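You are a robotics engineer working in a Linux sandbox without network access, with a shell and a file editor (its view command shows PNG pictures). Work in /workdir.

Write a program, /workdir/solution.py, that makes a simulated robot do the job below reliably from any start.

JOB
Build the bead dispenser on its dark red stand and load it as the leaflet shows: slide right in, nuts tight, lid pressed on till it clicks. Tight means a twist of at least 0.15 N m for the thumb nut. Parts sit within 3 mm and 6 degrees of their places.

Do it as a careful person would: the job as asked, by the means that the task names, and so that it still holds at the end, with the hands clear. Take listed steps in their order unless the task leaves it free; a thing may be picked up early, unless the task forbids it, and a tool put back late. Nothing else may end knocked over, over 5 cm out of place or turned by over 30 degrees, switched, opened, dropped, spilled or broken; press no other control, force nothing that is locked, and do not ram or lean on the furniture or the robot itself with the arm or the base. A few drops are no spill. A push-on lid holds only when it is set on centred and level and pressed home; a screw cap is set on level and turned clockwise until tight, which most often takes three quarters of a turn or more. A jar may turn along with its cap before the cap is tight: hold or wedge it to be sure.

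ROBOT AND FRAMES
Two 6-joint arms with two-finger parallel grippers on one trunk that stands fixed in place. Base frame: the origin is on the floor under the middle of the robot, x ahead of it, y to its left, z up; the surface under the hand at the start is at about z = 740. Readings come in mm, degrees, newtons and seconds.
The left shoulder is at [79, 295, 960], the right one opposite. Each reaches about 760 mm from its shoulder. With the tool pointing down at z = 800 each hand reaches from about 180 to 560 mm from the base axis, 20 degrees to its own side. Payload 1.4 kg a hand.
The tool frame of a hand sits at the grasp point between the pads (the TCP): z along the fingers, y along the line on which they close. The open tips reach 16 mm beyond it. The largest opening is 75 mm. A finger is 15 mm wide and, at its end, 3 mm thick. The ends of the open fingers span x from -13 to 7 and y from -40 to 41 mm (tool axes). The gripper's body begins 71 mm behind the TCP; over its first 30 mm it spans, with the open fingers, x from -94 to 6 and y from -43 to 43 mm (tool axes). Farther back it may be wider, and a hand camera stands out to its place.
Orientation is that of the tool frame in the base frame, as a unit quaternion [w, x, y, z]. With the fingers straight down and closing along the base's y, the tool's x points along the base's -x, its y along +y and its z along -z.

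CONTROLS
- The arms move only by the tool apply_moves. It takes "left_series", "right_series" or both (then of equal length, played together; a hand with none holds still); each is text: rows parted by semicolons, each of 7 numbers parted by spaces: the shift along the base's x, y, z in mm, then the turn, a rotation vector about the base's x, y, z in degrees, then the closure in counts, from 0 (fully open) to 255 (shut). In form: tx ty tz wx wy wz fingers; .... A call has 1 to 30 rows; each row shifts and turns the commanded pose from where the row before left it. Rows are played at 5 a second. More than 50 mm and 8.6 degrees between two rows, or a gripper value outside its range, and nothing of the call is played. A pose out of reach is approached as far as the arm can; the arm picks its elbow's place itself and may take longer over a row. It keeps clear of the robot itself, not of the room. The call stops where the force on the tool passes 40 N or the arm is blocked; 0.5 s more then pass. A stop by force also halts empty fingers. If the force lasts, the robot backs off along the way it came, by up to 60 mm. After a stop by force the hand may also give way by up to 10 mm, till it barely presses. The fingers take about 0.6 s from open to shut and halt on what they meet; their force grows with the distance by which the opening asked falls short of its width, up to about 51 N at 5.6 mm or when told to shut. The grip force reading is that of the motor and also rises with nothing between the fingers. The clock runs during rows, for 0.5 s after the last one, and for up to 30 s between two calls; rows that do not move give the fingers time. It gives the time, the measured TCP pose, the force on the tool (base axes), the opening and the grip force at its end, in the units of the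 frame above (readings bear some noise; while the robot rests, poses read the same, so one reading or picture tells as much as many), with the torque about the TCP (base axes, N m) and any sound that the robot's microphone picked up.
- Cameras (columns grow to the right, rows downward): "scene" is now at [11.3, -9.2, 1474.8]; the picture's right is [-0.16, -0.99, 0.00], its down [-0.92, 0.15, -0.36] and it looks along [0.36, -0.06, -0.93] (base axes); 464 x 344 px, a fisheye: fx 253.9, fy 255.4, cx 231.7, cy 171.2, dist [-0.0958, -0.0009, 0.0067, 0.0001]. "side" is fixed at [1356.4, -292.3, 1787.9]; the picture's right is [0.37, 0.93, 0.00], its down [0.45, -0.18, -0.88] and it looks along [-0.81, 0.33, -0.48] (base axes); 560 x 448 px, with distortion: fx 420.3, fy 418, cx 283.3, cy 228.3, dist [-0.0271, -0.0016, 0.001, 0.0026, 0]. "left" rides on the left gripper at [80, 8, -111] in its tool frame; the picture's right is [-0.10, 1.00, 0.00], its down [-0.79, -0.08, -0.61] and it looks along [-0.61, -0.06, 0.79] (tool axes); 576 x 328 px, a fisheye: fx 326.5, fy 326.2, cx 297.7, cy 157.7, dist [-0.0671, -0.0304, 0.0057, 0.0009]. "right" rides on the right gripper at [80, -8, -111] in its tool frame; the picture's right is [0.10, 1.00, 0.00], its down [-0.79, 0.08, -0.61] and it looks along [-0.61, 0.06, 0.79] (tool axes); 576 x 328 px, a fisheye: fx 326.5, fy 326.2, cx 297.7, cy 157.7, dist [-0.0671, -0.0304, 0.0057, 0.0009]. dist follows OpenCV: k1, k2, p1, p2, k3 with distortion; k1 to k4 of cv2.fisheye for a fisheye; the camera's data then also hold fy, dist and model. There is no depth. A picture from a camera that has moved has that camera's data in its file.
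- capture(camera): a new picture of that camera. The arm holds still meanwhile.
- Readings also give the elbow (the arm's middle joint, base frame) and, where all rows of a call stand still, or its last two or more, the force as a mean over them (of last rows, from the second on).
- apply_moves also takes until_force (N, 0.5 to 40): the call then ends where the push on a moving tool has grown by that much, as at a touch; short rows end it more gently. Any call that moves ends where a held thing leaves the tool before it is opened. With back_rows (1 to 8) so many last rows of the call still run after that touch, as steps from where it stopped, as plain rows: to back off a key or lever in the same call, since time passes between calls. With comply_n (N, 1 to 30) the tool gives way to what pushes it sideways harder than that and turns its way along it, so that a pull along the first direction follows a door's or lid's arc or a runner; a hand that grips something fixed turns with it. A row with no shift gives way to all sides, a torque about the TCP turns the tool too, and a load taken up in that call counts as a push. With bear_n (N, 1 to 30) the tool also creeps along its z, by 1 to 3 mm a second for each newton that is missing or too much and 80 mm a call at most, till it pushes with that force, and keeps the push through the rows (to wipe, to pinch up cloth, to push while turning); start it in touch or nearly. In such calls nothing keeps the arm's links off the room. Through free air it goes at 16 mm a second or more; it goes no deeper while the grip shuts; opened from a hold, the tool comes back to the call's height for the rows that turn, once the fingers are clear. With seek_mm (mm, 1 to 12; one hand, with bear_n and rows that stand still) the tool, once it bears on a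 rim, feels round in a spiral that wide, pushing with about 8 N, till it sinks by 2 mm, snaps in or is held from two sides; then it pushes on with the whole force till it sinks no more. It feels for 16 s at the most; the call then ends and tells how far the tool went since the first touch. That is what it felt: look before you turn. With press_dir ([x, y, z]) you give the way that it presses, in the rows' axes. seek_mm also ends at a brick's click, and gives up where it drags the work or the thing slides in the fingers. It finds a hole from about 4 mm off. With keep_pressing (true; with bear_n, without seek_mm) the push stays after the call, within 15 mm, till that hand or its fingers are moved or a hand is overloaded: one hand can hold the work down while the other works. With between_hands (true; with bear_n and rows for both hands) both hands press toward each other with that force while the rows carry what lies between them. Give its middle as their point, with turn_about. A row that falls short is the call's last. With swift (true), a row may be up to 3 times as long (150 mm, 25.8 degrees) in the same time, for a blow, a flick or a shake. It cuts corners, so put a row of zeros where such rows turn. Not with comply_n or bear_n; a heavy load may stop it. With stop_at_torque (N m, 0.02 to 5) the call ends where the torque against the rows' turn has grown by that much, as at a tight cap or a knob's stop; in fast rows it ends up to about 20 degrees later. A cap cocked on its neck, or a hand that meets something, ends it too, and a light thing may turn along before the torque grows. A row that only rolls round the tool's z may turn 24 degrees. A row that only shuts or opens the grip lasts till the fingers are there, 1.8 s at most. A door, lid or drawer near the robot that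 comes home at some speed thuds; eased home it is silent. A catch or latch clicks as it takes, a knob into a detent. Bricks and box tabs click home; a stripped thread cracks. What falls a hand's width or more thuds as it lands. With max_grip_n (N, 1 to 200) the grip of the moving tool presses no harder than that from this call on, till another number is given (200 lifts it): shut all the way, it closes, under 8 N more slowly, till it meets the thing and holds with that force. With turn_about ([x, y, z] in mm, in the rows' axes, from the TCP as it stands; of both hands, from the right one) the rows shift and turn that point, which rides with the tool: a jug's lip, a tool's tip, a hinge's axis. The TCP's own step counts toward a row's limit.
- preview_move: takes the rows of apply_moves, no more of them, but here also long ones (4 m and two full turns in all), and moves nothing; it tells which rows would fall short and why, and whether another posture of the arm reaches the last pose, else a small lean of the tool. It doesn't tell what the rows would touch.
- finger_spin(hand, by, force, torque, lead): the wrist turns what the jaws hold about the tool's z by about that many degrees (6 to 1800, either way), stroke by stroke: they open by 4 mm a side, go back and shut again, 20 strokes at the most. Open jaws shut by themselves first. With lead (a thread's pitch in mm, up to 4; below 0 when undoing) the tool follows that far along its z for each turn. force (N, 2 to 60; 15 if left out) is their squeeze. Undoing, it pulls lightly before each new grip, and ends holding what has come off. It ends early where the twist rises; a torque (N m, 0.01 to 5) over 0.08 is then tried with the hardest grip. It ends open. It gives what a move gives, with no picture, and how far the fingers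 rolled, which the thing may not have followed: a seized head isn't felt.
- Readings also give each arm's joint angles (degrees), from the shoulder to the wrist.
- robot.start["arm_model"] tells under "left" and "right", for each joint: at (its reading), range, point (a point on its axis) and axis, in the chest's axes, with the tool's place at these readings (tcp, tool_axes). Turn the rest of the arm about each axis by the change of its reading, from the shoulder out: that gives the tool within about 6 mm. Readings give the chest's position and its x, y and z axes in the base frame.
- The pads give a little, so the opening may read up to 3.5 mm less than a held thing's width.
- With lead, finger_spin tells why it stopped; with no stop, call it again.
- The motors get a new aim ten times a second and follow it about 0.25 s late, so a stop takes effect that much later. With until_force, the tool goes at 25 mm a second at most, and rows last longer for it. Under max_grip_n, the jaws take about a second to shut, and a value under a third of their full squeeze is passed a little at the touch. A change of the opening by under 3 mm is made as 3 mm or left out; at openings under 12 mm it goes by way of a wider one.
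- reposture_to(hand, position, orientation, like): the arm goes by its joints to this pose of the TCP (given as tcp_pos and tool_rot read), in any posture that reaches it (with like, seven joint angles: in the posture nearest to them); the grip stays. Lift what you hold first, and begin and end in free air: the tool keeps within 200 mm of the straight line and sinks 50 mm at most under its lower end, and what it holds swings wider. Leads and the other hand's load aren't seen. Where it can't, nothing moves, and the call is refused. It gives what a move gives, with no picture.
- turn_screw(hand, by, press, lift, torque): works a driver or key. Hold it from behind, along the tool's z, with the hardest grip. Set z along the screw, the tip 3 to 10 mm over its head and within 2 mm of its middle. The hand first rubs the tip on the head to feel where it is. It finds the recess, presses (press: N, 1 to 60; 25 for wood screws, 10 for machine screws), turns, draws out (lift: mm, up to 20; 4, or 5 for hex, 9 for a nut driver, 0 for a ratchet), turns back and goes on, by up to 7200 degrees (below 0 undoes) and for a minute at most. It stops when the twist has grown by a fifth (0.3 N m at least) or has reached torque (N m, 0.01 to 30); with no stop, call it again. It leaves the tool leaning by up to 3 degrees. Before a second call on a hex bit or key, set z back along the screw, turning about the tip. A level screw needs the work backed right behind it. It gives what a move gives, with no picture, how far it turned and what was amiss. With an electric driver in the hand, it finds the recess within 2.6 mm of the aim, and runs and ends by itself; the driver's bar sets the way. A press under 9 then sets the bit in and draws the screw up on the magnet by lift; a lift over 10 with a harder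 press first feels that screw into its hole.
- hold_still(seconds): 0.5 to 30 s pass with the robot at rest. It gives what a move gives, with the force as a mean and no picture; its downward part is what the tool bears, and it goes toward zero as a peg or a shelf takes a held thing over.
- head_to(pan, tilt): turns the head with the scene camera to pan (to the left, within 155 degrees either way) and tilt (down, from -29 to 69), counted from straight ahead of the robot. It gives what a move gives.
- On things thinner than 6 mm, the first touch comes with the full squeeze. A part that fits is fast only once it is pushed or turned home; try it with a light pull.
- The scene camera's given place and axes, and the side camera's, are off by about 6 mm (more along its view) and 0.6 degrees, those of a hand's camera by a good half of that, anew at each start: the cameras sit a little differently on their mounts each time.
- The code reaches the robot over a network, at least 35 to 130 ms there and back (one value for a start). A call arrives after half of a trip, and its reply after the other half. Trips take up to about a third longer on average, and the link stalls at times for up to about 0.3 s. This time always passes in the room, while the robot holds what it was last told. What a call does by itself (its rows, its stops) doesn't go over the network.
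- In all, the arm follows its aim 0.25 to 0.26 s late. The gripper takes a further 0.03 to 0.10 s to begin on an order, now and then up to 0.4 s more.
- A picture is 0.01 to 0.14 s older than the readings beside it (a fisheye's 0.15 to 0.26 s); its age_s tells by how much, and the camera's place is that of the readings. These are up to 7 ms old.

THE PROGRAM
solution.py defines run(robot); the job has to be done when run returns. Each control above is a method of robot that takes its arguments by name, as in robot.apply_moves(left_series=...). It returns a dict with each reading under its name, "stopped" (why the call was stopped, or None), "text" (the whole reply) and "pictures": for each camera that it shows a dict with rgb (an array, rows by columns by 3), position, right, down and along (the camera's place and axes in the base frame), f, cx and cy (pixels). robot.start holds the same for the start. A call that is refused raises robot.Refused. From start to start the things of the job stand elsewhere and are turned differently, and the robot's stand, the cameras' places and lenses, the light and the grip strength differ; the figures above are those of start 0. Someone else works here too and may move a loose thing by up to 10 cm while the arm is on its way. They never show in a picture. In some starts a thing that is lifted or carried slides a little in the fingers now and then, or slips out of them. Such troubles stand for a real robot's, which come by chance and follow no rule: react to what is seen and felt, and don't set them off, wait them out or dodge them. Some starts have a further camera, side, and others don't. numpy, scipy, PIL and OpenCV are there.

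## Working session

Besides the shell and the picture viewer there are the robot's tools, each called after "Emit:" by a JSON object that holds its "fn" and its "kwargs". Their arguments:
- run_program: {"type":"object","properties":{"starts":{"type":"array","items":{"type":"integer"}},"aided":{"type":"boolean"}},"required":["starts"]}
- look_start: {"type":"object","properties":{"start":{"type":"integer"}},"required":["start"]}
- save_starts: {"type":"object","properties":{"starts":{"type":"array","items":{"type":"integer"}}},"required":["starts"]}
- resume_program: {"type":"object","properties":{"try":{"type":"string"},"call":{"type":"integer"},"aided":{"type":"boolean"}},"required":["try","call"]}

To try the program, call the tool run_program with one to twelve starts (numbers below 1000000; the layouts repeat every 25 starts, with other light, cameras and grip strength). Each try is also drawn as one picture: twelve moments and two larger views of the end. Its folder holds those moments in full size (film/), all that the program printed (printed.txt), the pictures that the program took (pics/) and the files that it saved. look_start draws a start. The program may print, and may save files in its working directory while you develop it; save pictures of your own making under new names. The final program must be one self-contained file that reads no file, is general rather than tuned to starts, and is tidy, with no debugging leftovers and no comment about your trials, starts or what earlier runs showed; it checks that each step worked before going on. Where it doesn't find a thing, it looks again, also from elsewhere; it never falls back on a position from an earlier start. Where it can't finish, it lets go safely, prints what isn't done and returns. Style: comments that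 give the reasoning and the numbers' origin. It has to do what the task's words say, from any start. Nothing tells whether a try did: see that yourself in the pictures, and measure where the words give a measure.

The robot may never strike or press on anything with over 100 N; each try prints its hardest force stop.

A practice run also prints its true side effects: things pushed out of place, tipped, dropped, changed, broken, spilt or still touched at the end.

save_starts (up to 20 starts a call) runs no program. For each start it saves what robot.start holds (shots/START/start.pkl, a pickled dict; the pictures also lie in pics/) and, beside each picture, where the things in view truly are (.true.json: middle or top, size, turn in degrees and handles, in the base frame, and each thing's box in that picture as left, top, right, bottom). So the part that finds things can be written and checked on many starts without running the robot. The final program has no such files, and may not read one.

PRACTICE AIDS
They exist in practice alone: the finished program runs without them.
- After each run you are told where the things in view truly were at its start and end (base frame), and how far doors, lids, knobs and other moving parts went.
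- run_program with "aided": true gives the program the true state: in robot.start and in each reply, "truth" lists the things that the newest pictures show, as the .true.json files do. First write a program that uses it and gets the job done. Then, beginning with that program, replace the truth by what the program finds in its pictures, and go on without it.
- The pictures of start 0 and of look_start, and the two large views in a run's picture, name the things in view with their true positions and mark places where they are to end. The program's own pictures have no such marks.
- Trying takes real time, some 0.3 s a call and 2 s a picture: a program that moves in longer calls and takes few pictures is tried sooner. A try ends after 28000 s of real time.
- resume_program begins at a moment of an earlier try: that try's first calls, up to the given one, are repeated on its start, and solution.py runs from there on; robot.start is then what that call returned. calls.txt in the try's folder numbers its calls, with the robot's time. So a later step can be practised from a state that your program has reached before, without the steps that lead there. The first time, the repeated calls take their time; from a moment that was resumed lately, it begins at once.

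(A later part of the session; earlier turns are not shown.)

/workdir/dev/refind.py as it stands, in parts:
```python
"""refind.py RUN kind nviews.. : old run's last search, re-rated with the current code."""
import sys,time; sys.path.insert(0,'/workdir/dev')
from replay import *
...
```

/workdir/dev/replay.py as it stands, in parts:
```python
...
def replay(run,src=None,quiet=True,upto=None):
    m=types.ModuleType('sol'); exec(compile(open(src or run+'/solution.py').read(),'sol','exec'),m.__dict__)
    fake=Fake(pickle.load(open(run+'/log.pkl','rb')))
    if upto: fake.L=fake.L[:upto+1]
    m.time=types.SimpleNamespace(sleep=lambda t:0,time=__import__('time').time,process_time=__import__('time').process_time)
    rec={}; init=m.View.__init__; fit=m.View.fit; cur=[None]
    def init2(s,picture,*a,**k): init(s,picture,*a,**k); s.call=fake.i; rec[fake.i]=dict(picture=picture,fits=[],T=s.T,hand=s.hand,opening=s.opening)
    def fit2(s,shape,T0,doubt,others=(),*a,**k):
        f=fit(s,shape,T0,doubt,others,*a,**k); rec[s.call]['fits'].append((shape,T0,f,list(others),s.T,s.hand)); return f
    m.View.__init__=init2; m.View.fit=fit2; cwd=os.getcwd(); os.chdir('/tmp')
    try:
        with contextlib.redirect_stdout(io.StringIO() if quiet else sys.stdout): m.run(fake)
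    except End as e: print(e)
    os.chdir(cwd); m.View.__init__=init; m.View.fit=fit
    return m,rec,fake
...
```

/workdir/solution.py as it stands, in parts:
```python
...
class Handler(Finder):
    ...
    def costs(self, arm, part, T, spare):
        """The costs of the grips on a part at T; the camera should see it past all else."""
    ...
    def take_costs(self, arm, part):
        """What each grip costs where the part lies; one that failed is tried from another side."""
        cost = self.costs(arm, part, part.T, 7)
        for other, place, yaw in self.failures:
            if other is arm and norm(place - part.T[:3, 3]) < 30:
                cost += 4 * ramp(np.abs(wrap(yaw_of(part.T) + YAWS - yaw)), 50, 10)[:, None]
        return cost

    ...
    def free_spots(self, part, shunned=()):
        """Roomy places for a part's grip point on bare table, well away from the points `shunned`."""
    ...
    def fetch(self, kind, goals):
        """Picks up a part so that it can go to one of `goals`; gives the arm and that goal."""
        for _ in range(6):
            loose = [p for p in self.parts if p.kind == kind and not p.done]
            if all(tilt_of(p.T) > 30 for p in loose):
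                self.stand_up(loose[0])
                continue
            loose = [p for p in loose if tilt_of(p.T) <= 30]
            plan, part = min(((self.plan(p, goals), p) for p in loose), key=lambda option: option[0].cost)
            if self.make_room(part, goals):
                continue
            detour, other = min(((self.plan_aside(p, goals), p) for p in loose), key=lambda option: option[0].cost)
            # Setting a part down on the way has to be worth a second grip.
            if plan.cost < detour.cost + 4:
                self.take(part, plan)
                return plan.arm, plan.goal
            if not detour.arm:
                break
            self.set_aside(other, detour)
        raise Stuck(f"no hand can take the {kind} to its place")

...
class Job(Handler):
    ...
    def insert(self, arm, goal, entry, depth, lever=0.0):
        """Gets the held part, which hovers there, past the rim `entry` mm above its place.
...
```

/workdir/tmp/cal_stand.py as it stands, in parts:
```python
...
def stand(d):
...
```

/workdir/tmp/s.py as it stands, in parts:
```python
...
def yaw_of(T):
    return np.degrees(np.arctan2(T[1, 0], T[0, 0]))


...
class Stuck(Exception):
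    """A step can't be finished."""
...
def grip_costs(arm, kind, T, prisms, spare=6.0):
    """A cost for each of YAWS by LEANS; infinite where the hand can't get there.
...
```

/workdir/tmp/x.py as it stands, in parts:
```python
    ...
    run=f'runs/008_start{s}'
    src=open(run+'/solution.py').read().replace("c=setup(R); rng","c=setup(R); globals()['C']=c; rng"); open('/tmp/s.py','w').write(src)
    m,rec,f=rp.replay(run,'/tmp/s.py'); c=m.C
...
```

```bash
cd /workdir; head -12 runs/027_start59/out.txt | cut -c1-220; grep -n 'cand nut' runs/027_start59/out.txt | cut -c1-220; tail -4 runs/027_start59/out.txt; awk '/STEP catch/,/STEP tube/' runs/027_start53/out.txt | grep -v ' low ' | cut -c1-200 | head -44; cat > /tmp/t.py <<'EOF'
import sys; sys.path.insert(0,'/workdir/dev')
from replay import *
run='/workdir/runs/027_start59'
src=open(run+'/solution.py').read().replace('        raise Stuck(f"no hand can take the {kind} to its place")','        global J; J=self,part,goals\n        raise Stuck(f"no hand can take the {kind} to its place")')
open('/tmp/s.py','w').write(src)
m,rec,f=replay(run,'/tmp/s.py'); j,part,goals=m.J
print(j.stand[:3,3],m.yaw_of(j.stand),part.T[:3,3],[ (p.kind,p.T[:3,3]) for p in j.parts])
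for a in j.arms.values():
    print(a.side,a.errors); t=j.take_costs(a,part); p=j.costs(a,part,goals[0],4); print(t.min(0),'\n',p.min(0))
    print(m.grip_costs(a,'nut',part.T,[]).min(0))
print(list(j.free_spots(part)))
EOF
python3 /tmp/t.py
```

```text
stand 0.7962613422670246 (array([ 558.78, -301.17,  739.15]), np.float64(-135.13854911508884)) #4
left mount [-4.7   0.15  1.57 -0.05  0.01  0.08] off [ 0.42  0.38 -0.07 -1.91  2.98 -2.8  -6.62 -3.77 -1.02] #11
right mount [ 2.48  0.32  1.03 -0.04  0.04  0.04] off [-0.19  0.23  0.06  1.23 -1.04  0.24  8.39 -2.53  0.36] #18
  cand cover [(np.float64(0.67), array([ 745., -209.,  741.]), 0), (np.float64(0.18), array([ 759., -254.,  741.]), 0), (np.float64(0.17), array([ 733., -169.,  741.]), 0)] #34
  cand slide [(np.float64(0.86), array([627., -14., 739.]), 0), (np.float64(0.72), array([626., -14., 740.]), 0), (np.float64(0.47), array([595.,   2., 740.]), 0)] #34
  cand rest [(np.float64(0.76), array([ 394., -394.,  736.]), 0), (np.float64(0.47), array([ 410., -374.,  740.]), 0), (np.float64(0.45), array([ 440., -343.,  739.]), 0)] #34
  cand lid [(np.float64(0.84), array([ 493., -439.,  740.]), 0)] #34
  cand cup [(np.float64(0.73), array([ 241., -473.,  740.]), 0), (np.float64(0.3), array([ 206., -630.,  739.]), 0)] #34
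  cand bead [(np.float64(0.94), array([ 371., -391.,  749.]), 0), (np.float64(0.93), array([ 345., -313.,  740.]), 0), (np.float64(0.92), array([ 359., -430.,  749.]), 0)] #34
  cand nut [(np.float64(0.62), array([440., -93., 740.]), 0), (np.float64(0.57), array([ 579., -207.,  740.]), 0), (np.float64(0.0), array([ 390., -387.,  748.]), 0)] #34
  cand tube [(np.float64(0.57), array([ 397., -518.,  740.]), 0), (np.float64(0.18), array([ 450., -272.,  743.]), 0), (np.float64(0.12), array([ 376., -629.,  740.]), 0)] #34
STEP slide 28.2 #34
10:  cand nut [(np.float64(0.62), array([440., -93., 740.]), 0), (np.float64(0.57), array([ 579., -207.,  740.]), 0), (np.float64(0.0), array([ 390., -387.,  748.]), 0)] #34
  turn 72 6.1 3 20.8 [-0.09, -0.24, 0.39] [-3.5, 1.0, 1.7]  #266
STEP nut 2 28.2 #269
Stopped (no hand can take the nut to its place). Not done: nut 2, catch cup, tube, bead 1, bead 2, bead 3, count of the beads, lid #269
cpu 22.020378285 #270
STEP catch cup 861.1 #498
ROOM bead 20.360990524399533 #498
ASIDE [374.68 151.32 740.  ] #498
TAKE bead left 20.4 40 90 [495.12  -6.09 744.04] #498
  refit 1.0 1.0 12 [ 1.01 -0.26  0.79  0.    0.   -0.  ] #500
Looking again for the bead: it isn't where it was #502
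  cand bead [(np.float64(0.87), array([495.,  -6., 744.]), 0), (np.float64(0.44), array([475.,  18., 830.]), 1), (np.float64(0.21), array([555., -46., 823.]), 1)] #506
ROOM bead 20.303560348015615 #506
ASIDE [374.68 151.32 740.  ] #506
TAKE bead right 20.3 40 90 [494.9   -5.76 744.1 ] #506
  refit 0.98 0.98 12 [ 1.54  0.44  1.42 -0.    0.   -0.  ] #510
Looking again for the bead: it isn't where it was #512
  cand bead [(np.float64(0.87), array([495.,  -6., 744.]), 0), (np.float64(0.44), array([477.,  18., 827.]), 1), (np.float64(0.3), array([553., -45., 824.]), 0)] #518
ROOM bead 24.304126311166346 #518
ASIDE [374.68 151.32 740.  ] #518
TAKE bead left 24.3 40 90 [494.93  -5.76 744.11] #518
  refit 1.0 1.0 12 [ 1.6   0.77  1.63 -0.    0.   -0.  ] #520
Looking again for the bead: it isn't where it was #522
  cand bead [(np.float64(0.87), array([495.,  -6., 744.]), 0), (np.float64(0.42), array([474.,  19., 830.]), 1), (np.float64(0.3), array([553., -44., 824.]), 0)] #526
ROOM bead 24.28718223079625 #526
ASIDE [374.68 151.32 740.  ] #526
TAKE bead right 24.3 40 90 [494.88  -5.79 744.13] #526
  refit 0.85 0.85 18 [-1.3   2.23  2.85 -0.   -0.    0.  ] #530
  refit 0.8 0.41 18 [ 2.61  0.38 -2.01 -0.    0.   -0.  ] #532
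  refit 0.25 0.15 16 [ 0.08  0.05 -0.07 -0.    0.   -0.  ] #537
  closed 18.5 [2.   2.07 0.51] #540
   held 0.43 11 [-0.07 -0.89 -0.44 -0.   -0.    0.  ] anchor 0.57 149 #542
   held 0.72 21 [-0.22 -0.16 -0.85 -0.   -0.    0.  ] anchor 0.66 256 #544
TAKE cup left 6.0 30 5 [306.81 -88.55 740.97] #548
  refit 0.81 0.65 82 [-1.62 -0.25  2.63 -0.27  0.05  0.  ] #552
  refit 0.89 0.67 82 [-0.29 -0.1   0.01 -0.17  0.08 -0.  ] #554
  refit 0.89 0.67 82 [ 0.06 -0.04 -0.06 -0.14  0.08 -0.  ] #557
  closed 42.3 [-1.06 -0.73 -0.33] #558
   held 0.77 65 [-0.47 -0.28  0.5  -0.1   0.57 -0.  ] anchor 1.0 8 #560
  sight 118 [ -0.7 -60.    0.    0.    0.    0. ] #560
   held 0.68 65 [-0.09  0.15 -0.31  0.35 -0.23 -0.  ] anchor 0.8 225 #562
   held 0.76 65 [ 0.04 -0.09  0.04 -0.1  -0.13 -0.  ] anchor 0.89 121 #564
   held 0.78 65 [-0.   -0.02 -0.02 -0.   -0.08 -0.  ] anchor 0.93 98 #567
  line [ 1.02 -0.15  1.65  0.36 -0.33  0.14] TRUE [0.4 1.5 1. ] tilt 0 #567
   held 0.78 65 [-0.01  0.03  0.   -0.05  0.   -0.  ] anchor 0.93 93 #569
  line [ 0.71 -0.15  0.93 -0.2   0.1  -0.08] TRUE [0.3 1.2 0.2] tilt 0 #569
   held 0.83 65 [-0.    0.09 -0.04  0.1  -0.1  -0.  ] anchor 0.94 51 #576
  line [ 2.83 -1.25  1.93  0.14 -0.34 -0.08] TRUE [0.4 0.1 0.2] tilt 0 #576
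   held 0.76 65 [-0.   -0.08  0.02 -0.09 -0.07 -0.  ] anchor 0.96 47 #582
[ 558.78 -301.17  740.  ] -135.13854911508884 [ 579.02 -206.97  739.77] [('cover', array([ 558.78, -301.17,  821.7 ])), ('slide', array([ 546.73, -313.16,  800.  ])), ('rest', array([ 393.78, -393.81,  736.41])), ('cup', array([ 240.92, -473.27,  740.  ])), ('bead', array([ 370.77, -390.63,  748.69])), ('bead', array([ 345.03, -313.44,  739.96])), ('bead', array([ 359.2 , -430.07,  748.89])), ('nut', array([ 546.63, -352.76,  827.7 ])), ('tube', array([ 397.17, -517.81,  739.62])), ('lid', array([ 493.4 , -439.5 ,  740.44])), ('nut', array([ 579.02, -206.97,  739.77]))]
left [ 0.42  0.38 -0.07 -1.91  2.98 -2.8  -6.62 -3.77 -1.02]
[inf inf inf inf inf inf inf inf inf inf inf inf inf inf inf inf] 
 [inf inf inf inf inf inf inf inf inf inf inf inf inf inf inf inf]
[inf inf inf inf inf inf inf inf inf inf inf inf inf inf inf inf]
right [-0.57  0.09  0.24  1.39 -1.36 -0.1  10.58 -0.89  0.26]
[inf inf inf inf inf inf inf inf inf inf inf inf inf inf inf inf] 
 [ 5.29  4.96  4.64  4.75  5.    4.38  5.78 33.2   5.53  4.7   5.15  5.6   6.06  6.53  7.01  7.5 ]
[3.5  3.   2.5  2.24 2.14 1.11 2.21 3.5  2.04 2.   2.5  3.   3.5  4.   4.5  6.51]
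[array([ 381.03, -116.89,  740.  ]), array([432.06, -66.11, 740.  ]), array([483.1 , -15.32, 740.  ]), array([551.04,   7.15, 740.  ]), array([ 375.19, -190.42,  740.  ]), array([499.89, -88.9 , 740.  ]), array([ 448.86, -139.69,  740.  ]), array([567.83, -66.43, 740.  ]), array([618.97,  29.61, 740.  ]), array([ 301.64, -195.9 ,  740.  ])]
```

```bash
cd /workdir; for s in 52 53; do awk '/STEP lid/,/Done/' runs/027_start$s/out.txt | grep -E 'TAKE|PECK|mouth|line|sight' | cut -c1-150; done; awk '/STEP lid/,/Done/' runs/027_start52/out.txt | grep -B9 PECK | cut -c1-130 | head -50
```

```text
TAKE lid right 12.0 45 115 [ 631.75 -158.65  740.1 ] #742
  sight 73 [ 25.68 -54.23   0.     0.     0.     0.  ] #751
  mouth 0.37 85 [ 0.76 -1.99  0.21] #755
  line [ 2.15  0.96  3.28  0.18 -0.   -0.19] TRUE [ 4.6 -2.1  0.9] tilt 1 #761
  line [ 0.25 -0.12 -1.72 -0.05 -0.17 -0.1 ] TRUE [ 3.6 -3.   1.9] tilt 1 #767
  PECK [0. 0.] at [2.98 1.32 6.15] TRUE [ 4.6 -7.   3.9] tilt 0 #773
  line [ 1.07  0.96  0.44 -0.05 -0.02 -0.05] TRUE [ 2.3 -3.7  1. ] tilt 1 #779
  line [ 0.93  0.07 -0.05  0.23 -0.01 -0.25] TRUE [ 3.2 -3.9  1.6] tilt 1 #785
  PECK [0.43 0.27] at [1.74 0.65 6.07] TRUE [ 3.2 -4.9  5.6] tilt 1 #792
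  line [ 1.43 -0.69 -1.38 -0.14 -0.15 -0.13] TRUE [ 2.6 -3.2  1.2] tilt 1 #795
  line [ 0.78 -0.92 -1.37 -0.25 -0.03 -0.13] TRUE [ 2.8 -2.8  1.2] tilt 1 #798
  line [ 0.58 -0.44 -1.25 -0.03  0.11 -0.  ] TRUE [ 3.4 -3.   1.4] tilt 1 #800
  PECK [-1.35 -0.43] at [1.47 0.94 6.58] TRUE [ 4.4 -6.   4.4] tilt 0 #805
  line [ 0.57  0.22 -0.06  0.13 -0.05 -0.2 ] TRUE [ 3.  -3.1  1.5] tilt 1 #807
  PECK [-1.47 -0.74] at [1.13 0.51 6.08] TRUE [ 4.  -5.1  5.5] tilt 0 #814
  line [ 0.6   0.34 -0.98  0.05  0.24 -0.17] TRUE [ 2.6 -3.6  1.6] tilt 1 #816
  PECK [-1.03 -0.43] at [0.96 0.09 5.87] TRUE [ 3.6 -4.6  4.6] tilt 0 #823
  line [ 0.4  -0.19 -0.88  0.05  0.11 -0.15] TRUE [ 2.9 -3.3  1.7] tilt 1 #827
  PECK [-2.44 -1.18] at [-0.47  0.41  6.25] TRUE [ 4.9 -5.3  4.7] tilt 0 #833
  line [ 0.64  0.75  0.23  0.19 -0.13 -0.05] TRUE [ 2.9 -3.1  1.8] tilt 1 #837
  PECK [-2.44 -1.18] at [-1.16 -0.93  2.69] TRUE [ 2.9 -4.1  9.8] tilt 1 #844
TAKE lid right 11.6 45 125 [ 490.17 -275.11  741.24] #731
  sight 82 [ 34.1  -49.37   0.     0.     0.     0.  ] #743
  mouth 0.25 103 [ 1.52 -1.69  0.6 ] #747
  line [-1.7   0.81  0.16  0.27  0.14  0.23] TRUE [ 5.7 -2.7  2.6] tilt 1 #749
  line [ 1.51 -0.07  1.6   0.06 -0.38  0.06] TRUE [ 4.6 -2.5  2. ] tilt 1 #755
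  line [ 0.68  0.72  1.17  0.29 -0.03  0.17] TRUE [ 4.8 -2.3  2.6] tilt 1 #761
  PECK [0. 0.] at [1.79 2.04 6.66] TRUE [ 4.8 -5.3  6.6] tilt 1 #768
  line [ 1.21 -0.62 -0.84  0.12 -0.18  0.04] TRUE [ 5.  -2.8  2.6] tilt 1 #771
  line [ 1.31 -0.21  2.22  0.04 -0.08  0.05] TRUE [ 4.6 -2.7  1.6] tilt 1 #777
  line [-1.04 -0.35 -0.64  0.01  0.4   0.22] TRUE [ 4.7 -3.   2.8] tilt 1 #782
  PECK [-0.03  0.14] at [1.69 1.22 7.09] TRUE [ 6.7 -5.   4.8] tilt 1 #788
  line [ 0.22  0.25 -0.75 -0.02 -0.1  -0.06] TRUE [ 5.1 -3.2  2.6] tilt 1 #792
  PECK [-1.36 -0.89] at [0.46 0.74 6.49] TRUE [ 6.1 -5.2  4.6] tilt 1 #798
  line [ 0.1  -1.57 -1.68 -0.38  0.02 -0.2 ] TRUE [ 5.  -3.2  2.7] tilt 1 #804
  line [-0.56 -0.61 -0.72 -0.09  0.08 -0.15] TRUE [ 5.1 -2.9  2.7] tilt 1 #810
  PECK [-1.35 -0.98] at [0.44 0.38 6.74] TRUE [ 7.1 -4.9  4.7] tilt 1 #816
  line [ 0.31 -0.24  0.99  0.09  0.11 -0.01] TRUE [ 4.4 -2.8  2.4] tilt 0 #820
  PECK [-2.14 -1.59] at [-0.16 -0.94  3.03] TRUE [ 5.4 -4.8 10.4] tilt 1 #827
  line [ 2.15  0.96  3.28  0.18 -0.   -0.19] TRUE [ 4.6 -2.1  0.9] tilt 1 #761
   held 0.75 46 [-0.06  0.13 -0.05 -0.01 -0.2  -0.  ] anchor 0.8 25 #767
  line [ 0.25 -0.12 -1.72 -0.05 -0.17 -0.1 ] TRUE [ 3.6 -3.   1.9] tilt 1 #767
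     low 9.4 [ 0.2   0.19 -0.27 -0.02 -0.28 -0.04] [-7.1, -3.3, -1.2] #768
     low 7.5 [ 1.32  0.57  1.77  0.23 -0.75 -0.08] [2.2, 1.9, 0.2] #769
     low 5.6 [ 0.97  0.35  3.21  0.05 -0.42 -0.13] [-4.2, -1.7, -0.6] #770
     low 3.8 [ 1.82  0.89  5.04  0.34 -0.73 -0.04] [3.4, 2.8, 4.6] #771
     low 1.9 [ 2.7   1.21  6.46  0.49 -0.96  0.01] [-0.4, 1.3, 3.9] #772
     low 0.0 [ 2.98  1.32  8.15  0.51 -1.06 -0.01] [3.6, 1.6, 4.1] #773
  PECK [0. 0.] at [2.98 1.32 6.15] TRUE [ 4.6 -7.   3.9] tilt 0 #773
--
   held 0.71 46 [-0.05  0.06 -0.01  0.14  0.08  0.  ] anchor 1.0 8 #785
  line [ 0.93  0.07 -0.05  0.23 -0.01 -0.25] TRUE [ 3.2 -3.9  1.6] tilt 1 #785
     low 11.1 [ 0.24 -0.16  0.41  0.12  0.01 -0.29] [4.0, 1.5, 1.4] #786
     low 9.3 [-0.32  0.03  1.36  0.22  0.03 -0.25] [2.1, 0.8, 0.9] #787
     low 7.4 [ 1.22  0.71  1.66  0.26 -0.38 -0.15] [-7.1, -3.3, -3.1] #788
     low 5.6 [ 1.85  1.19  3.77  0.47 -0.86 -0.11] [7.2, 4.2, 3.8] #789
     low 3.7 [ 1.27  0.68  4.69  0.31 -0.63 -0.16] [-6.5, -3.2, -0.4] #790
     low 1.9 [ 1.4   0.83  6.14  0.29 -0.68  0.27] [-7.5, -4.7, -0.6] #791
     low 0.0 [ 1.31  0.38  8.07  0.16 -0.55  0.22] [-4.0, -2.4, 1.1] #792
  PECK [0.43 0.27] at [1.74 0.65 6.07] TRUE [ 3.2 -4.9  5.6] tilt 1 #792
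--
   held 0.76 45 [ 0.01 -0.05  0.01 -0.03  0.02  0.  ] anchor 0.8 32 #798
  line [ 0.78 -0.92 -1.37 -0.25 -0.03 -0.13] TRUE [ 2.8 -2.8  1.2] tilt 1 #798
   held 0.76 45 [-0.04  0.05 -0.    0.02  0.03  0.  ] anchor 0.79 29 #800
  line [ 0.58 -0.44 -1.25 -0.03  0.11 -0.  ] TRUE [ 3.4 -3.   1.4] tilt 1 #800
     low 9.8 [-1.17 -0.61 -0.76 -0.05  0.24  0.11] [6.9, 4.4, 1.1] #801
     low 7.8 [-0.6   0.03  1.81  0.07  0.15  0.14] [0.1, 0.0, -0.1] #802
     low 5.9 [ 1.28  0.36  3.11  0.19 -0.19  0.06] [3.9, 3.2, 3.4] #803
     low 3.9 [ 1.88  0.92  4.71  0.37 -0.52  0.08] [4.6, 2.7, 2.6] #804
     low 2.0 [ 2.82  1.37  6.62  0.41 -1.04 -0.15] [5.9, 2.3, 5.5] #805
  PECK [-1.35 -0.43] at [1.47 0.94 6.58] TRUE [ 4.4 -6.   4.4] tilt 0 #805
   held 0.67 45 [ 0.   -0.03 -0.    0.    0.    0.  ] anchor 0.82 20 #807
  line [ 0.57  0.22 -0.06  0.13 -0.05 -0.2 ] TRUE [ 3.  -3.1  1.5] tilt 1 #807
     low 11.1 [ 0.17  0.17  2.09  0.16 -0.04 -0.1 ] [1.9, 1.4, 1.7] #808
     low 9.2 [-0.86 -0.34 -0.4   0.    0.19 -0.17] [5.5, 2.7, 0.7] #809
     low 7.4 [-0.52 -0.12  1.27  0.03  0.04 -0.17] [-2.8, -1.0, -0.9] #810
     low 5.5 [ 0.78  0.42  2.95  0.19 -0.19 -0.09] [1.5, 0.6, 1.4] #811
     low 3.7 [ 2.81  1.43  4.79  0.59 -0.84 -0.1 ] [3.1, 1.5, 4.0] #812
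     low 1.8 [ 2.61  1.24  6.21  0.32 -0.79 -0.14] [-2.5, -1.2, 1.4] #813
     low 0.0 [ 2.6   1.25  8.08  0.48 -0.86 -0.18] [-7.3, -3.6, 1.0] #814
  PECK [-1.47 -0.74] at [1.13 0.51 6.08] TRUE [ 4.  -5.1  5.5] tilt 0 #814
   held 0.73 45 [-0.02  0.01  0.01  0.02  0.06  0.  ] anchor 0.81 24 #816
  line [ 0.6   0.34 -0.98  0.05  0.24 -0.17] TRUE [ 2.6 -3.6  1.6] tilt 1 #816
     low 10.3 [-1.19  0.1  -1.59 -0.08  0.48 -0.06] [3.9, 0.9, 0.7] #817
     low 8.6 [-0.06  0.01  0.35  0.01  0.28 -0.14] [-1.5, -0.5, 0.1] #818
     low 6.9 [ 1.91  0.84  2.56  0.31 -0.44 -0.19] [7.4, 3.2, 4.1] #819
     low 5.2 [ 2.35  0.9   3.92  0.49 -0.77 -0.12] [4.8, 3.1, 4.6] #820
     low 3.4 [ 1.51  0.71  4.93  0.38 -0.79 -0.24] [-7.5, -3.8, -1.0] #821
     low 1.7 [ 1.55  0.62  6.45  0.4  -0.79  0.08] [-7.7, -3.1, -0.9] #822
```

```bash
cd /workdir; wc src/*; cat src/e_plan.py
```

```text
   167    839   5770 src/a_geom.py
   217   1257   9009 src/b_shapes.py
   250   1676  13187 src/c_vision.py
   199   1241   9430 src/d_arm.py
   124    983   6272 src/e_plan.py
   242   1516  12006 src/f_cell.py
   224   1866  13363 src/g_find.py
   344   2352  18555 src/h_handle.py
   392   2322  19130 src/i_job.py
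  2159  14052 106722 total


# ------------------------------------------------------------------ planning
# Obstacles are upright prisms with rounded corners that stand on the table:
# rows of x, y, yaw, half length, half width, corner radius and top. The hand
# is a set of balls: rows of x, y, z and radius in the hand frame.

def prism(T, x=0.0, y=0.0, half=(0.0, 0.0), corner=0.0, top=0.0):
    p = apply(T, [x, y, top])
    return [p[0], p[1], yaw_of(T), *half, corner, p[2]]


def hand_balls(side, opening):
    # Fingers: x and z from the TCP, and half the thickness there.
    finger = np.array([(5, 12.5, 2), (0, 14, 2), (4, 0, 3), (-10, 0, 3), (3, -11, 4), (-19, -11, 4),
                       (1, -22, 6), (-14, -22, 6), (-28, -22, 6), (-3, -42, 10), (-26, -42, 10),
                       (-50, -44, 10), (-3, -62, 10), (-68, -54, 10), (-85, -60, 10)], float)
    balls = [(x, s * (opening / 2 + r), z, r) for x, z, r in finger for s in (1, -1)]
    balls += [(x, y, z, 10) for x in (-84, -57, -30, -4) for y in (-36, 0, 36) for z in (-80, -115)]
    # The camera, its stalk and the wrist get a few mm more than their size.
    balls += [(83, 8 * SIDE[side], -115, 22), (55, 0, -125, 18), (25, 0, -130, 18), (-44, 0, -166, 55)]
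    return np.array(balls) - [0, 0, PINCH[2, 3], 0]


def gaps(points, prisms, table=True):
    """Distance of each point to the nearest prism or the table."""
    nearest = points[..., 2] - TABLE if table else np.full(points.shape[:-1], 999.0)
    for x, y, yaw, a, b, corner, top in prisms:
        c, s = np.cos(np.radians(yaw)), np.sin(np.radians(yaw))
        dx, dy = points[..., 0] - x, points[..., 1] - y
        u, v = np.abs(c * dx + s * dy) - a, np.abs(c * dy - s * dx) - b
        beside = np.hypot(np.maximum(u, 0), np.maximum(v, 0)) + np.minimum(np.maximum(u, v), 0) - corner
        above = points[..., 2] - top
        nearest = np.minimum(nearest, np.where((beside > 0) & (above > 0), np.hypot(beside, above),
                                               np.maximum(beside, above)))
    return nearest


def clearance(hands, balls, prisms):
    """The least gap, for each hand pose, between its balls and the obstacles."""
    return (gaps(apply(hands, balls[:, :3]), prisms) - balls[:, 3]).min(-1)


def tip_depth(lean):
    """How far the fingertips reach below the pinch point."""
    c, s = np.cos(np.radians(lean)), np.sin(np.radians(lean))
    return np.maximum(8 * c - 5 * np.minimum(s, 0), 6 * c + 7 * s)


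def way_up(arm, T, z):
    """Poses from T up to the height z, drawn in only as far as the reach demands."""
    inward = -upright([0, 0, 0], bearing(arm.side, T[:3, 3]))[:3, 0]
    poses, pull = [T], 0.0
    for rise in np.arange(10, z - T[2, 3] + 10, 10):
        pulls = pull + np.arange(0, 12, 2)
        options = pose(T[:3, 3] + rise * UP + np.outer(pulls, inward), T[:3, :3])
        k = np.argmax(np.minimum(arm.slack(options), 3))
        poses.append(options[k])
        pull = pulls[k]
    return poses


def route(arm, start, goal, balls, prisms, lowest=0):
    """The lowest way that keeps clear, as closely spaced poses; else the clearest."""
    best, ends = None, np.array([start, goal])
    at_ends = np.minimum(clearance(ends, balls, prisms), 25) - 3
    for z in [TABLE + height for height in (0, 70, 110, 150, 190, 230, 280) if height >= lowest]:
        up, down = way_up(arm, start, z), way_up(arm, goal, z)
        path = np.array(up + between(arm.side, up[-1], down[-1], 12, straight=False) + down[-2::-1])
        # 25 mm allow for lag and cut corners; near the ends less has to do.
        away = norm(path[:, None, :3, 3] - ends[:, :3, 3])
        need = np.minimum((at_ends + 0.25 * away).min(1), 25)
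        spare = np.minimum(clearance(path, balls, prisms) - need, 10 * arm.slack(path)).min()
        if spare >= 0:
            return path
        if best is None or spare > best[0]:
            best = spare, path
    return best[1]


# Every part is gripped on something round, so the hand may come from any side.
# Per kind: where that lies along the part's x, its width, and the height on the
# part that the fingertips have to stay above.
GRIPS = {"slide": (56.5, 15.8, 21.4), "cover": (0, 35.6, 6.0), "nut": (0, 21.7, 1.0),
         "cup": (0, 44.0, 7.5), "tube": (0, 40.0, 63.5), "bead": (0, 20.0, 2.5), "lid": (0, 41.5, 0.5)}
# Leaning outward reaches farther; leaning back keeps the camera off the robot's beam.
YAWS, LEANS = np.arange(0, 360, 5), np.arange(-25, 51, 5)
HOVER = 40.0


def levelled(kind, T):
    """A part's pose without its tilt, unless that is more than a fit's error of 4 degrees."""
    return T if tilt_of(T) > 4 and kind != "bead" else upright(T[:3, 3], yaw_of(T))


def grip_pose(kind, T, yaw, lean):
    """The hand that grips a part at T; `yaw` and `lean` count in the part's frame."""
    x, _, floor = GRIPS[kind]
    height = floor + 1.5 + tip_depth(np.clip(lean, -50, 50))
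    return T @ hand_at([x, 0, 0] + np.multiply.outer(height, UP), yaw, lean)


def grip_costs(arm, kind, T, prisms, clutter=(), spare=7.0, leans=LEANS):
    """A cost for each of YAWS by `leans`; infinite where the hand can't get there.

    The jaws are open by `spare` mm a side. Little lean, room at the joints and
    room around the hand all count in a grip's favour.
    """
    hands = grip_pose(kind, T, YAWS[:, None], leans)
    room = np.minimum(arm.slack(hands), arm.slack(shifted(hands, HOVER * UP)))
    ok = room > 1
    near = [p for p in prisms if gaps(T[:3, 3], [p], table=False) < 240]
    balls = hand_balls(arm.side, GRIPS[kind][1] + 2 * spare)
    hands, room, tips = hands[ok], room[ok], balls[:, 2] > -35
    points = apply(hands, balls[:, :3])
    # On an upright part the grip's height already keeps the fingertips off the table.
    height = points[..., 2] - TABLE + tips * (9 if tilt_of(T) < 4 else 1)
    gap = (np.minimum(gaps(points, near, table=False), height) - balls[:, 3]).min(-1)
    loose = (gaps(points[:, tips], clutter, table=False) - balls[tips, 3]).min(-1)
    cost = np.full(ok.shape, np.inf)
    cost[ok] = (np.where(gap > 0.5, 4 * ramp(gap, 8, 0), np.inf) + 4 * ramp(loose, 5, -3)
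                + (180 - tilt_of(hands)) / 10 + (hands[:, 2, 0] > 0.04)
                + 3 * ramp(room, 12, 3.5) + 30 * ramp(room, 3.5, 1))
    return cost
```

```bash
cd /workdir; cat src/a_geom.py src/b_shapes.py
```

```text
"""Builds the bead dispenser on its stand and loads it, in the leaflet's order.

Steps: slide, cover, two thumb nuts, catch cup, tube, three beads, lid.

The arms' readings are off by millimetres and degrees, while the fits have
about half a millimetre of play. So the stand, which is screwed to the table,
serves as a calibration target: every part is found, gripped and lined up by
fitting its outline in the hand cameras' pictures. The stand often lies beyond
the reach of a hand that points straight down, so grips lean; a part is set
down with the lean that it was picked up with and so stays level.

Units are mm and degrees. Poses are 4x4 matrices, in the base frame unless
said otherwise. The sizes of the stand, the parts and the hand were measured
by fitting their outlines in pictures from several sides.
"""
import collections
import functools
import itertools
import time

import cv2
import numpy as np
from scipy.optimize import least_squares
from scipy.spatial import ConvexHull
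from scipy.spatial.transform import Rotation

TABLE = 740.0
UP = np.array([0.0, 0.0, 1.0])


# ------------------------------------------------------------------ geometry

def rot(vector):
    flat = Rotation.from_rotvec(np.radians(vector).reshape(-1, 3)).as_matrix()
    return flat.reshape(np.shape(vector) + (3,))


def rotvec(R):
    return np.degrees(Rotation.from_matrix(R).as_rotvec())


def pose(p=(0, 0, 0), R=np.eye(3)):
    p, R = np.asarray(p, float), np.asarray(R, float)
    T = np.zeros(np.broadcast_shapes(p.shape[:-1], R.shape[:-2]) + (4, 4))
    T[..., :3, :3], T[..., :3, 3], T[..., 3, 3] = R, p, 1
    return T


def upright(p, yaw=0.0):
    return pose(p, rot(np.multiply.outer(yaw, UP)))


def inv(T):
    return np.linalg.inv(T)


def apply(T, points):
    return np.asarray(points, float) @ np.swapaxes(T[..., :3, :3], -1, -2) + (
        T[..., None, :3, 3] if T.ndim > 2 else T[:3, 3])


def shifted(T, by):
    return pose(by) @ T


def twist(x, centre):
    """A turn by x[3:] about `centre`, then a shift by x[:3]."""
    R = rot(x[3:])
    return pose(x[:3] + centre - R @ centre, R)


def difference(A, B):
    """The shift and the turn that take pose B to pose A."""
    return np.r_[A[:3, 3] - B[:3, 3], rotvec(A[:3, :3] @ B[:3, :3].T)]


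def nudged(T, x):
    return twist(np.asarray(x, float), T[:3, 3]) @ T


def yaw_of(T):
    return np.degrees(np.arctan2(T[1, 0], T[0, 0]))


def tilt_of(T):
    return np.degrees(np.arccos(np.clip(T[..., 2, 2], -1, 1)))


def wrap(angle, period=360.0):
    return (angle + period / 2) % period - period / 2


def norm(v):
    v = np.asarray(v)
    return np.sqrt(np.einsum("...i,...i", v, v))


def ramp(x, zero, one):
    return np.clip((x - zero) / (one - zero), 0, 1)


# ---------------------------------------------------------------- kinematics
# Link sizes and joint ranges are those of robot.start["arm_model"], turned to
# all-zero readings. The "hand frame" has the tool's axes, but its origin is
# the pinch point, 8 mm beyond the TCP: the parts are only 13 to 20 mm high,
# and so they are held half way between the TCP and the fingertips.

SIDE = {"left": 1, "right": -1}
PINCH = pose([0, 0, 8.0])
JOINT_LOW = np.array([-148.0, -88, 2, -88, 2, -118])
JOINT_HIGH = np.array([173.0, 118, 175, 88, 178, 118])
UPPER_ARM, FOREARM, WRIST_LINK = 264.0, np.hypot(60, 245), 74.0
WRIST_IN_HAND = np.array([-44.0, 0, -174.3])


def shoulder(side):
    return np.array([60.0, 300.0 * SIDE[side], 960.0])


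def forward(side, q):
    """The hand frame at joint angles q."""
    s = SIDE[side]
    points = shoulder(side) + [[0, 0, 0], [20, 0, 0], [20, 0, 264], [-40, 0, 509],
                               [-40, 0, 583], [-40, 0, 583]]
    axes = np.array([[0, 0, -s], [0, 1, 0], [0, 1, 0], [0, 1, 0], [-s, 0, 0], [0, 1, 0]])
    T = np.eye(4)
    for point, R in zip(points, rot(axes * np.asarray(q)[:, None])):
        T = T @ pose(point - R @ point, R)
    R = np.array([[1.0, 0, 0], [0, 0, -s], [0, s, 0]])
    return T @ pose(points[5] - R @ WRIST_IN_HAND, R)


def joints(side, T):
    """Joint angles for one or many hand poses; out of reach the elbow is straight."""
    x, z = T[..., :3, 0], T[..., :3, 2]
    wrist = T[..., :3, 3] + T[..., :3, :3] @ WRIST_IN_HAND - shoulder(side)
    azimuth = np.arctan2(wrist[..., 1], wrist[..., 0])
    out = np.stack([np.cos(azimuth), np.sin(azimuth), 0 * azimuth], -1)
    pitch = np.arctan2((z * out).sum(-1), z[..., 2]) % (2 * np.pi)
    sideways = np.arcsin(np.clip((z * np.cross(UP, out)).sum(-1), -1, 1))
    r = norm(wrist[..., :2]) - 20 - WRIST_LINK * np.sin(pitch)
    h = wrist[..., 2] - WRIST_LINK * np.cos(pitch)
    c = (r * r + h * h - UPPER_ARM ** 2 - FOREARM ** 2) / (2 * UPPER_ARM * FOREARM)
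    bend = np.arccos(np.clip(c, -1, 1))
    q2 = np.arctan2(r, h) - np.arctan2(FOREARM * np.sin(bend), UPPER_ARM + FOREARM * np.cos(bend))
    q3 = bend + np.arctan2(60, 245)
    x0 = out * np.cos(pitch)[..., None] - UP * np.sin(pitch)[..., None]
    roll = np.arctan2((x * np.cross(z, x0)).sum(-1), (x * x0).sum(-1))
    s = SIDE[side]
    return np.degrees(np.stack([-s * azimuth, q2, q3, pitch - q2 - q3,
                                np.pi / 2 + s * sideways, -s * roll], -1))


def hand_at(point, yaw, lean):
    """Hand pose with level jaws, fingers leaning from straight down toward `yaw`."""
    yaw, lean = np.broadcast_arrays(np.asarray(yaw, float), np.asarray(lean, float))
    turn = rot(np.multiply.outer(yaw, UP)) @ rot(np.multiply.outer(lean, [0, -1.0, 0]))
    return pose(point, turn @ np.diag([-1.0, 1, -1]))


def bearing(side, point):
    d = np.asarray(point)[:2] - shoulder(side)[:2]
    return np.degrees(np.arctan2(d[1], d[0]))


def radius(side, point):
    return norm(np.asarray(point)[..., :2] - shoulder(side)[:2])


# -------------------------------------------------------------------- shapes
# A shape is a set of convex solids, each of one colour, and of edges. Edge
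# samples are rows of point, tangent and a flag: a crease (1) shows even with
# the same colour on both sides; other edges count only where colours differ.

NOTHING, RED, WOOD, PURPLE, GREEN, DARK, BRASS, WHITE, CLEAR, HAND = range(10)
FACETS = 24


def solid(planes):
    """Pads a convex solid's planes (outward normal, offset) to a common count."""
    planes = np.asarray(planes, float)
    return planes[np.minimum(np.arange(FACETS + 2), len(planes) - 1)]


def box(x0, x1, y0, y1, z0, z1):
    return solid([[-1, 0, 0, x0], [1, 0, 0, -x1], [0, -1, 0, y0],
                  [0, 1, 0, -y1], [0, 0, -1, z0], [0, 0, 1, -z1]])


def cylinder(r, z0, z1, x=0.0, y=0.0, taper=0.0):
    """An upright cylinder; with `taper` its radius shrinks by that much toward the top."""
    a = np.arange(FACETS) * 2 * np.pi / FACETS
    c, s, k = np.cos(a), np.sin(a), taper / (z1 - z0)
    return solid(np.vstack([np.c_[c, s, k + 0 * a, -0.996 * r - c * x - s * y - k * z0],
                            [[0, 0, -1, z0], [0, 0, 1, -z1]]]))


def hull(points):
    return solid(np.unique(ConvexHull(points).equations.round(5), axis=0))


def line(a, b, n, trim=3.0, crease=0):
    a, b = np.array(a, float), np.array(b, float)
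    t = (b - a) / norm(b - a)
    along = np.linspace(trim, norm(b - a) - trim, n)
    return np.c_[a + along[:, None] * t, np.tile([*t, crease], (n, 1))]


def outline(corners, z, trim=3.0, crease=0):
    sides = zip(corners, corners[1:] + corners[:1])
    return np.vstack([line((*a, z), (*b, z), 3 + int(norm(np.subtract(a, b)) / 7), trim, crease)
                      for a, b in sides])


def corners_of(x0, x1, y0, y1):
    return [(x0, y0), (x1, y0), (x1, y1), (x0, y1)]


def circle(r, z, x=0.0, y=0.0, n=36, crease=0):
    a = np.arange(n) * 2 * np.pi / n
    c, s = np.cos(a), np.sin(a)
    return np.c_[x + r * c, y + r * s, z + 0 * a, -s, c, 0 * a, crease + 0 * a]


class Shape:
    """Solids and edges in a frame of their own, with z = 0 at the underside."""

    def __init__(self):
        self.solids, self.colours, self.edges, self.rounds, self.ball = [], [], [], [], None

    def block(self, colour, x0, x1, y0, y1, z0, z1, trim=3.0):
        self.add(colour, box(x0, x1, y0, y1, z0, z1))
        corners = corners_of(x0, x1, y0, y1)
        self.edges += [outline(corners, z0, trim), outline(corners, z1, trim)]
        if z1 - z0 > 15:
            self.edges += [line((*c, z0), (*c, z1), int((z1 - z0) / 5)) for c in corners]
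        return self

    def round(self, colour, r, z0, z1, x=0.0, y=0.0, crease=0):
        self.add(colour, cylinder(r, z0, z1, x, y))
        n = 40 if r > 9 else 20 if r > 5 else 10
        self.edges += [circle(r, z0, x, y, n, crease), circle(r, z1, x, y, n, crease)]
        self.rounds.append((r, z0, z1, x, y))
        return self

    def bevel(self, colour, r, z0, z1, taper, crease=0):
        self.edges.append(circle(r - taper, z1, crease=crease))
        return self.add(colour, cylinder(r, z0, z1, taper=taper))

    def rim(self, r, z):
        self.edges.append(circle(r, z, n=28, crease=1))
        return self

    def hole(self, r, z, x=0.0, y=0.0):
        self.edges.append(circle(r, z, x, y, 28 if r > 9 else 12))
        return self.add(DARK, cylinder(r, z - 0.1, z + 0.05, x, y))

    def add(self, colour, planes):
        self.solids.append(planes)
        self.colours.append(colour)
        return self

    def joined(self, other, offset):
        """This shape with another one set on it."""
        new = Shape()
        new.solids = self.solids + [s @ pose(-np.array(offset)) for s in other.solids]
        new.colours = self.colours + other.colours
        new.edges = self.edges + [e + [*offset, 0, 0, 0, 0] for e in other.edges]
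        x, y, z = offset
        new.rounds = self.rounds + [np.add(r, (0, z, z, x, y)) for r in other.rounds]
        return new

    def seen_from(self, eye):
        """Edge samples and solids; round things' flanks depend on the viewpoint."""
        edges, solids, colours = list(self.edges), list(self.solids), list(self.colours)
        for r, z0, z1, x, y in self.rounds:
            d = eye[:2] - [x, y]
            spread = np.arccos(min(1.0, r / max(norm(d), 1e-6)))
            for a in np.arctan2(d[1], d[0]) + np.array([spread, -spread]):
                foot = (x + r * np.cos(a), y + r * np.sin(a))
                edges.append(line((*foot, z0), (*foot, z1), 2 + int((z1 - z0) / 4), 1.0))
        if self.ball:
            # A ball looks like a disc that faces the eye.
            r = self.ball
            d = norm(eye - r * UP)
            z = (eye - r * UP) / d
            x = np.cross(z, [0.6, 0.8, 0.0])
            x /= norm(x)
            T = pose(r * UP + z * r * r / d, np.c_[x, np.cross(z, x), z])
            rim = circle(r * np.sqrt(1 - (r / d) ** 2), 0)
            edges.append(np.c_[apply(T, rim[:, :3]), rim[:, 3:6] @ T[:3, :3].T, rim[:, 6]])
            solids.append(cylinder(r, -0.1, 0.1) @ inv(T))
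            colours.append(PURPLE)
        return np.vstack(edges), np.array(solids), colours


# The stand's frame: origin on the table under the middle of the block, x along
# the channel toward its open end, y away from the side with the chute.
BOARD_TOP, CHANNEL_FLOOR, BLOCK_TOP, COVER_TOP, STUD_TOP = 4.0, 60.0, 81.7, 87.7, 98.0
STUDS = ((45.0, 28.0), (-45.0, -28.0))
RING, RING_TOP = (33.7, -75.7), 9.0
SLIDE_HOME, SOCKET_TOP, TUBE_TOP, LID_HOME = 17.0, COVER_TOP + 14.6, COVER_TOP + 82, COVER_TOP + 76.2
NUT_STARTED, BEAD = 5.3, 9.7    # a nut's height where its thread starts; a bead's radius


def stand_shape():
    s = Shape()
    s.add(WOOD, box(-75, 75, -107.8, 49.8, 0, BOARD_TOP))
    s.edges.append(outline(corners_of(-75, 75, -107.8, 49.8), BOARD_TOP, 4))
    s.add(RED, box(-59.8, 59.8, -39.8, 39.8, BOARD_TOP, CHANNEL_FLOOR))
    for wall in ((-59.8, 59.8, -39.8, -17.5), (-59.8, 59.8, 17.5, 39.8), (-59.8, -50.3, -20, 20)):
        s.add(RED, box(*wall, CHANNEL_FLOOR, BLOCK_TOP))
    corners = corners_of(-59.8, 59.8, -39.8, 39.8)
    channel = [(59.8, 17.5), (-50.3, 17.5), (-50.3, -17.5), (59.8, -17.5)]
    s.edges += [outline(corners, BOARD_TOP, 4), outline(corners, BLOCK_TOP - 0.2)]
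    s.edges += [line((*a, BLOCK_TOP - 0.2), (*b, BLOCK_TOP - 0.2), 10, 4, crease=1)
                for a, b in zip(channel, channel[1:])]
    s.edges += [line((*c, BOARD_TOP), (*c, BLOCK_TOP), 14, 4) for c in corners]
    s.add(PURPLE, box(20.5, 47.5, -53, -30, BOARD_TOP, 30))
    for x, y in STUDS:
        s.round(WHITE, 3, BLOCK_TOP, STUD_TOP, x, y)
    return s.hole(11.6, CHANNEL_FLOOR, 34.0)


def slide_shape():
    s = Shape().block(WOOD, -67.4, 67.4, -16.9, 16.9, 0, 21.4).hole(11.3, 21.4, -17.5)
    return s.round(PURPLE, 7.8, 27.5, 35.8, 56.5).add(PURPLE, cylinder(6.5, 21.4, 37, 56.5))


def cover_shape():
    s = Shape().block(PURPLE, -58, 58, -40, 40, 0, 6, trim=8).round(PURPLE, 17.8, 6, 20.6)
    return s.hole(14.2, 20.6).rim(17.79, 20.6)


def nut_shape():
    return Shape().round(BRASS, 10.75, 5.45, 13.9).round(BRASS, 6.95, 0, 5.45).hole(3.13, 13.9).rim(10.74, 13.9)


def cup_shape():
    return Shape().round(GREEN, 22, 0, 18.1).rim(19.3, 18.1)


def tube_shape():
    return Shape().round(CLEAR, 13.8, 0, 70.9).round(WHITE, 20, 70.9, 76.2).round(WHITE, 17.4, 76.2, 82).rim(14.9, 82)


def lid_shape():
    return Shape().round(PURPLE, 20.6, 0, 10.6).bevel(PURPLE, 20.6, 10.6, 12.9, 1.5, crease=1)


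def bead_shape():
    s = Shape()
    s.ball = BEAD
    return s


def finger_shape(opening):
    """The fingers' outline from the hand camera, in the hand frame."""
    s = Shape()
    for side in (1, -1):
        def at(x, out, z):
            return x, side * (opening / 2 + out), z - PINCH[2, 3]
        s.edges += [line(at(6.6, 2.6, 12.4), at(6.6, 5.4, -3), 10, 0, 1),
                    line(at(6.6, 6.85, -12), at(6.6, 11.6, -24), 6, 0, 1),
                    line(at(-19.85, 0.6, 0), at(-33.8, 0.6, -22), 12, 0, 1),
                    line(at(6.1, 0.6, 13.9), at(6.1, 1.2, 13.9), 4, 0, 1)]
    return s.add(HAND, box(0, 1, 0, 1, -400, -399))


@functools.lru_cache(maxsize=64)
def hand_solids(opening):
    """What the hand hides from its own camera, 1.5 mm larger all round."""
    solids = [box(-94, 8.5, -70, 70, -110, -62)]
    profile = ((8.5, -1.2, 17), (8.5, 4, 17), (-5, -1.2, 17), (-5, 4, 17), (-21, -1.2, 1),
               (8.5, -1.2, -60), (8.5, 24, -60), (8.5, 22, -40), (-62, -1.2, -60), (-62, 22, -60))
    for side in (1, -1):
        solids.append(hull([(x, side * (opening / 2 + out), z - PINCH[2, 3])
                            for x, out, z in profile]))
    return np.array(solids)


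SHAPES = {"slide": slide_shape(), "cover": cover_shape(), "nut": nut_shape(), "cup": cup_shape(),
          "tube": tube_shape(), "bead": bead_shape(), "lid": lid_shape(),
          "rest": Shape().block(WOOD, -75, 75, -25, 25, 0, 12)}
```

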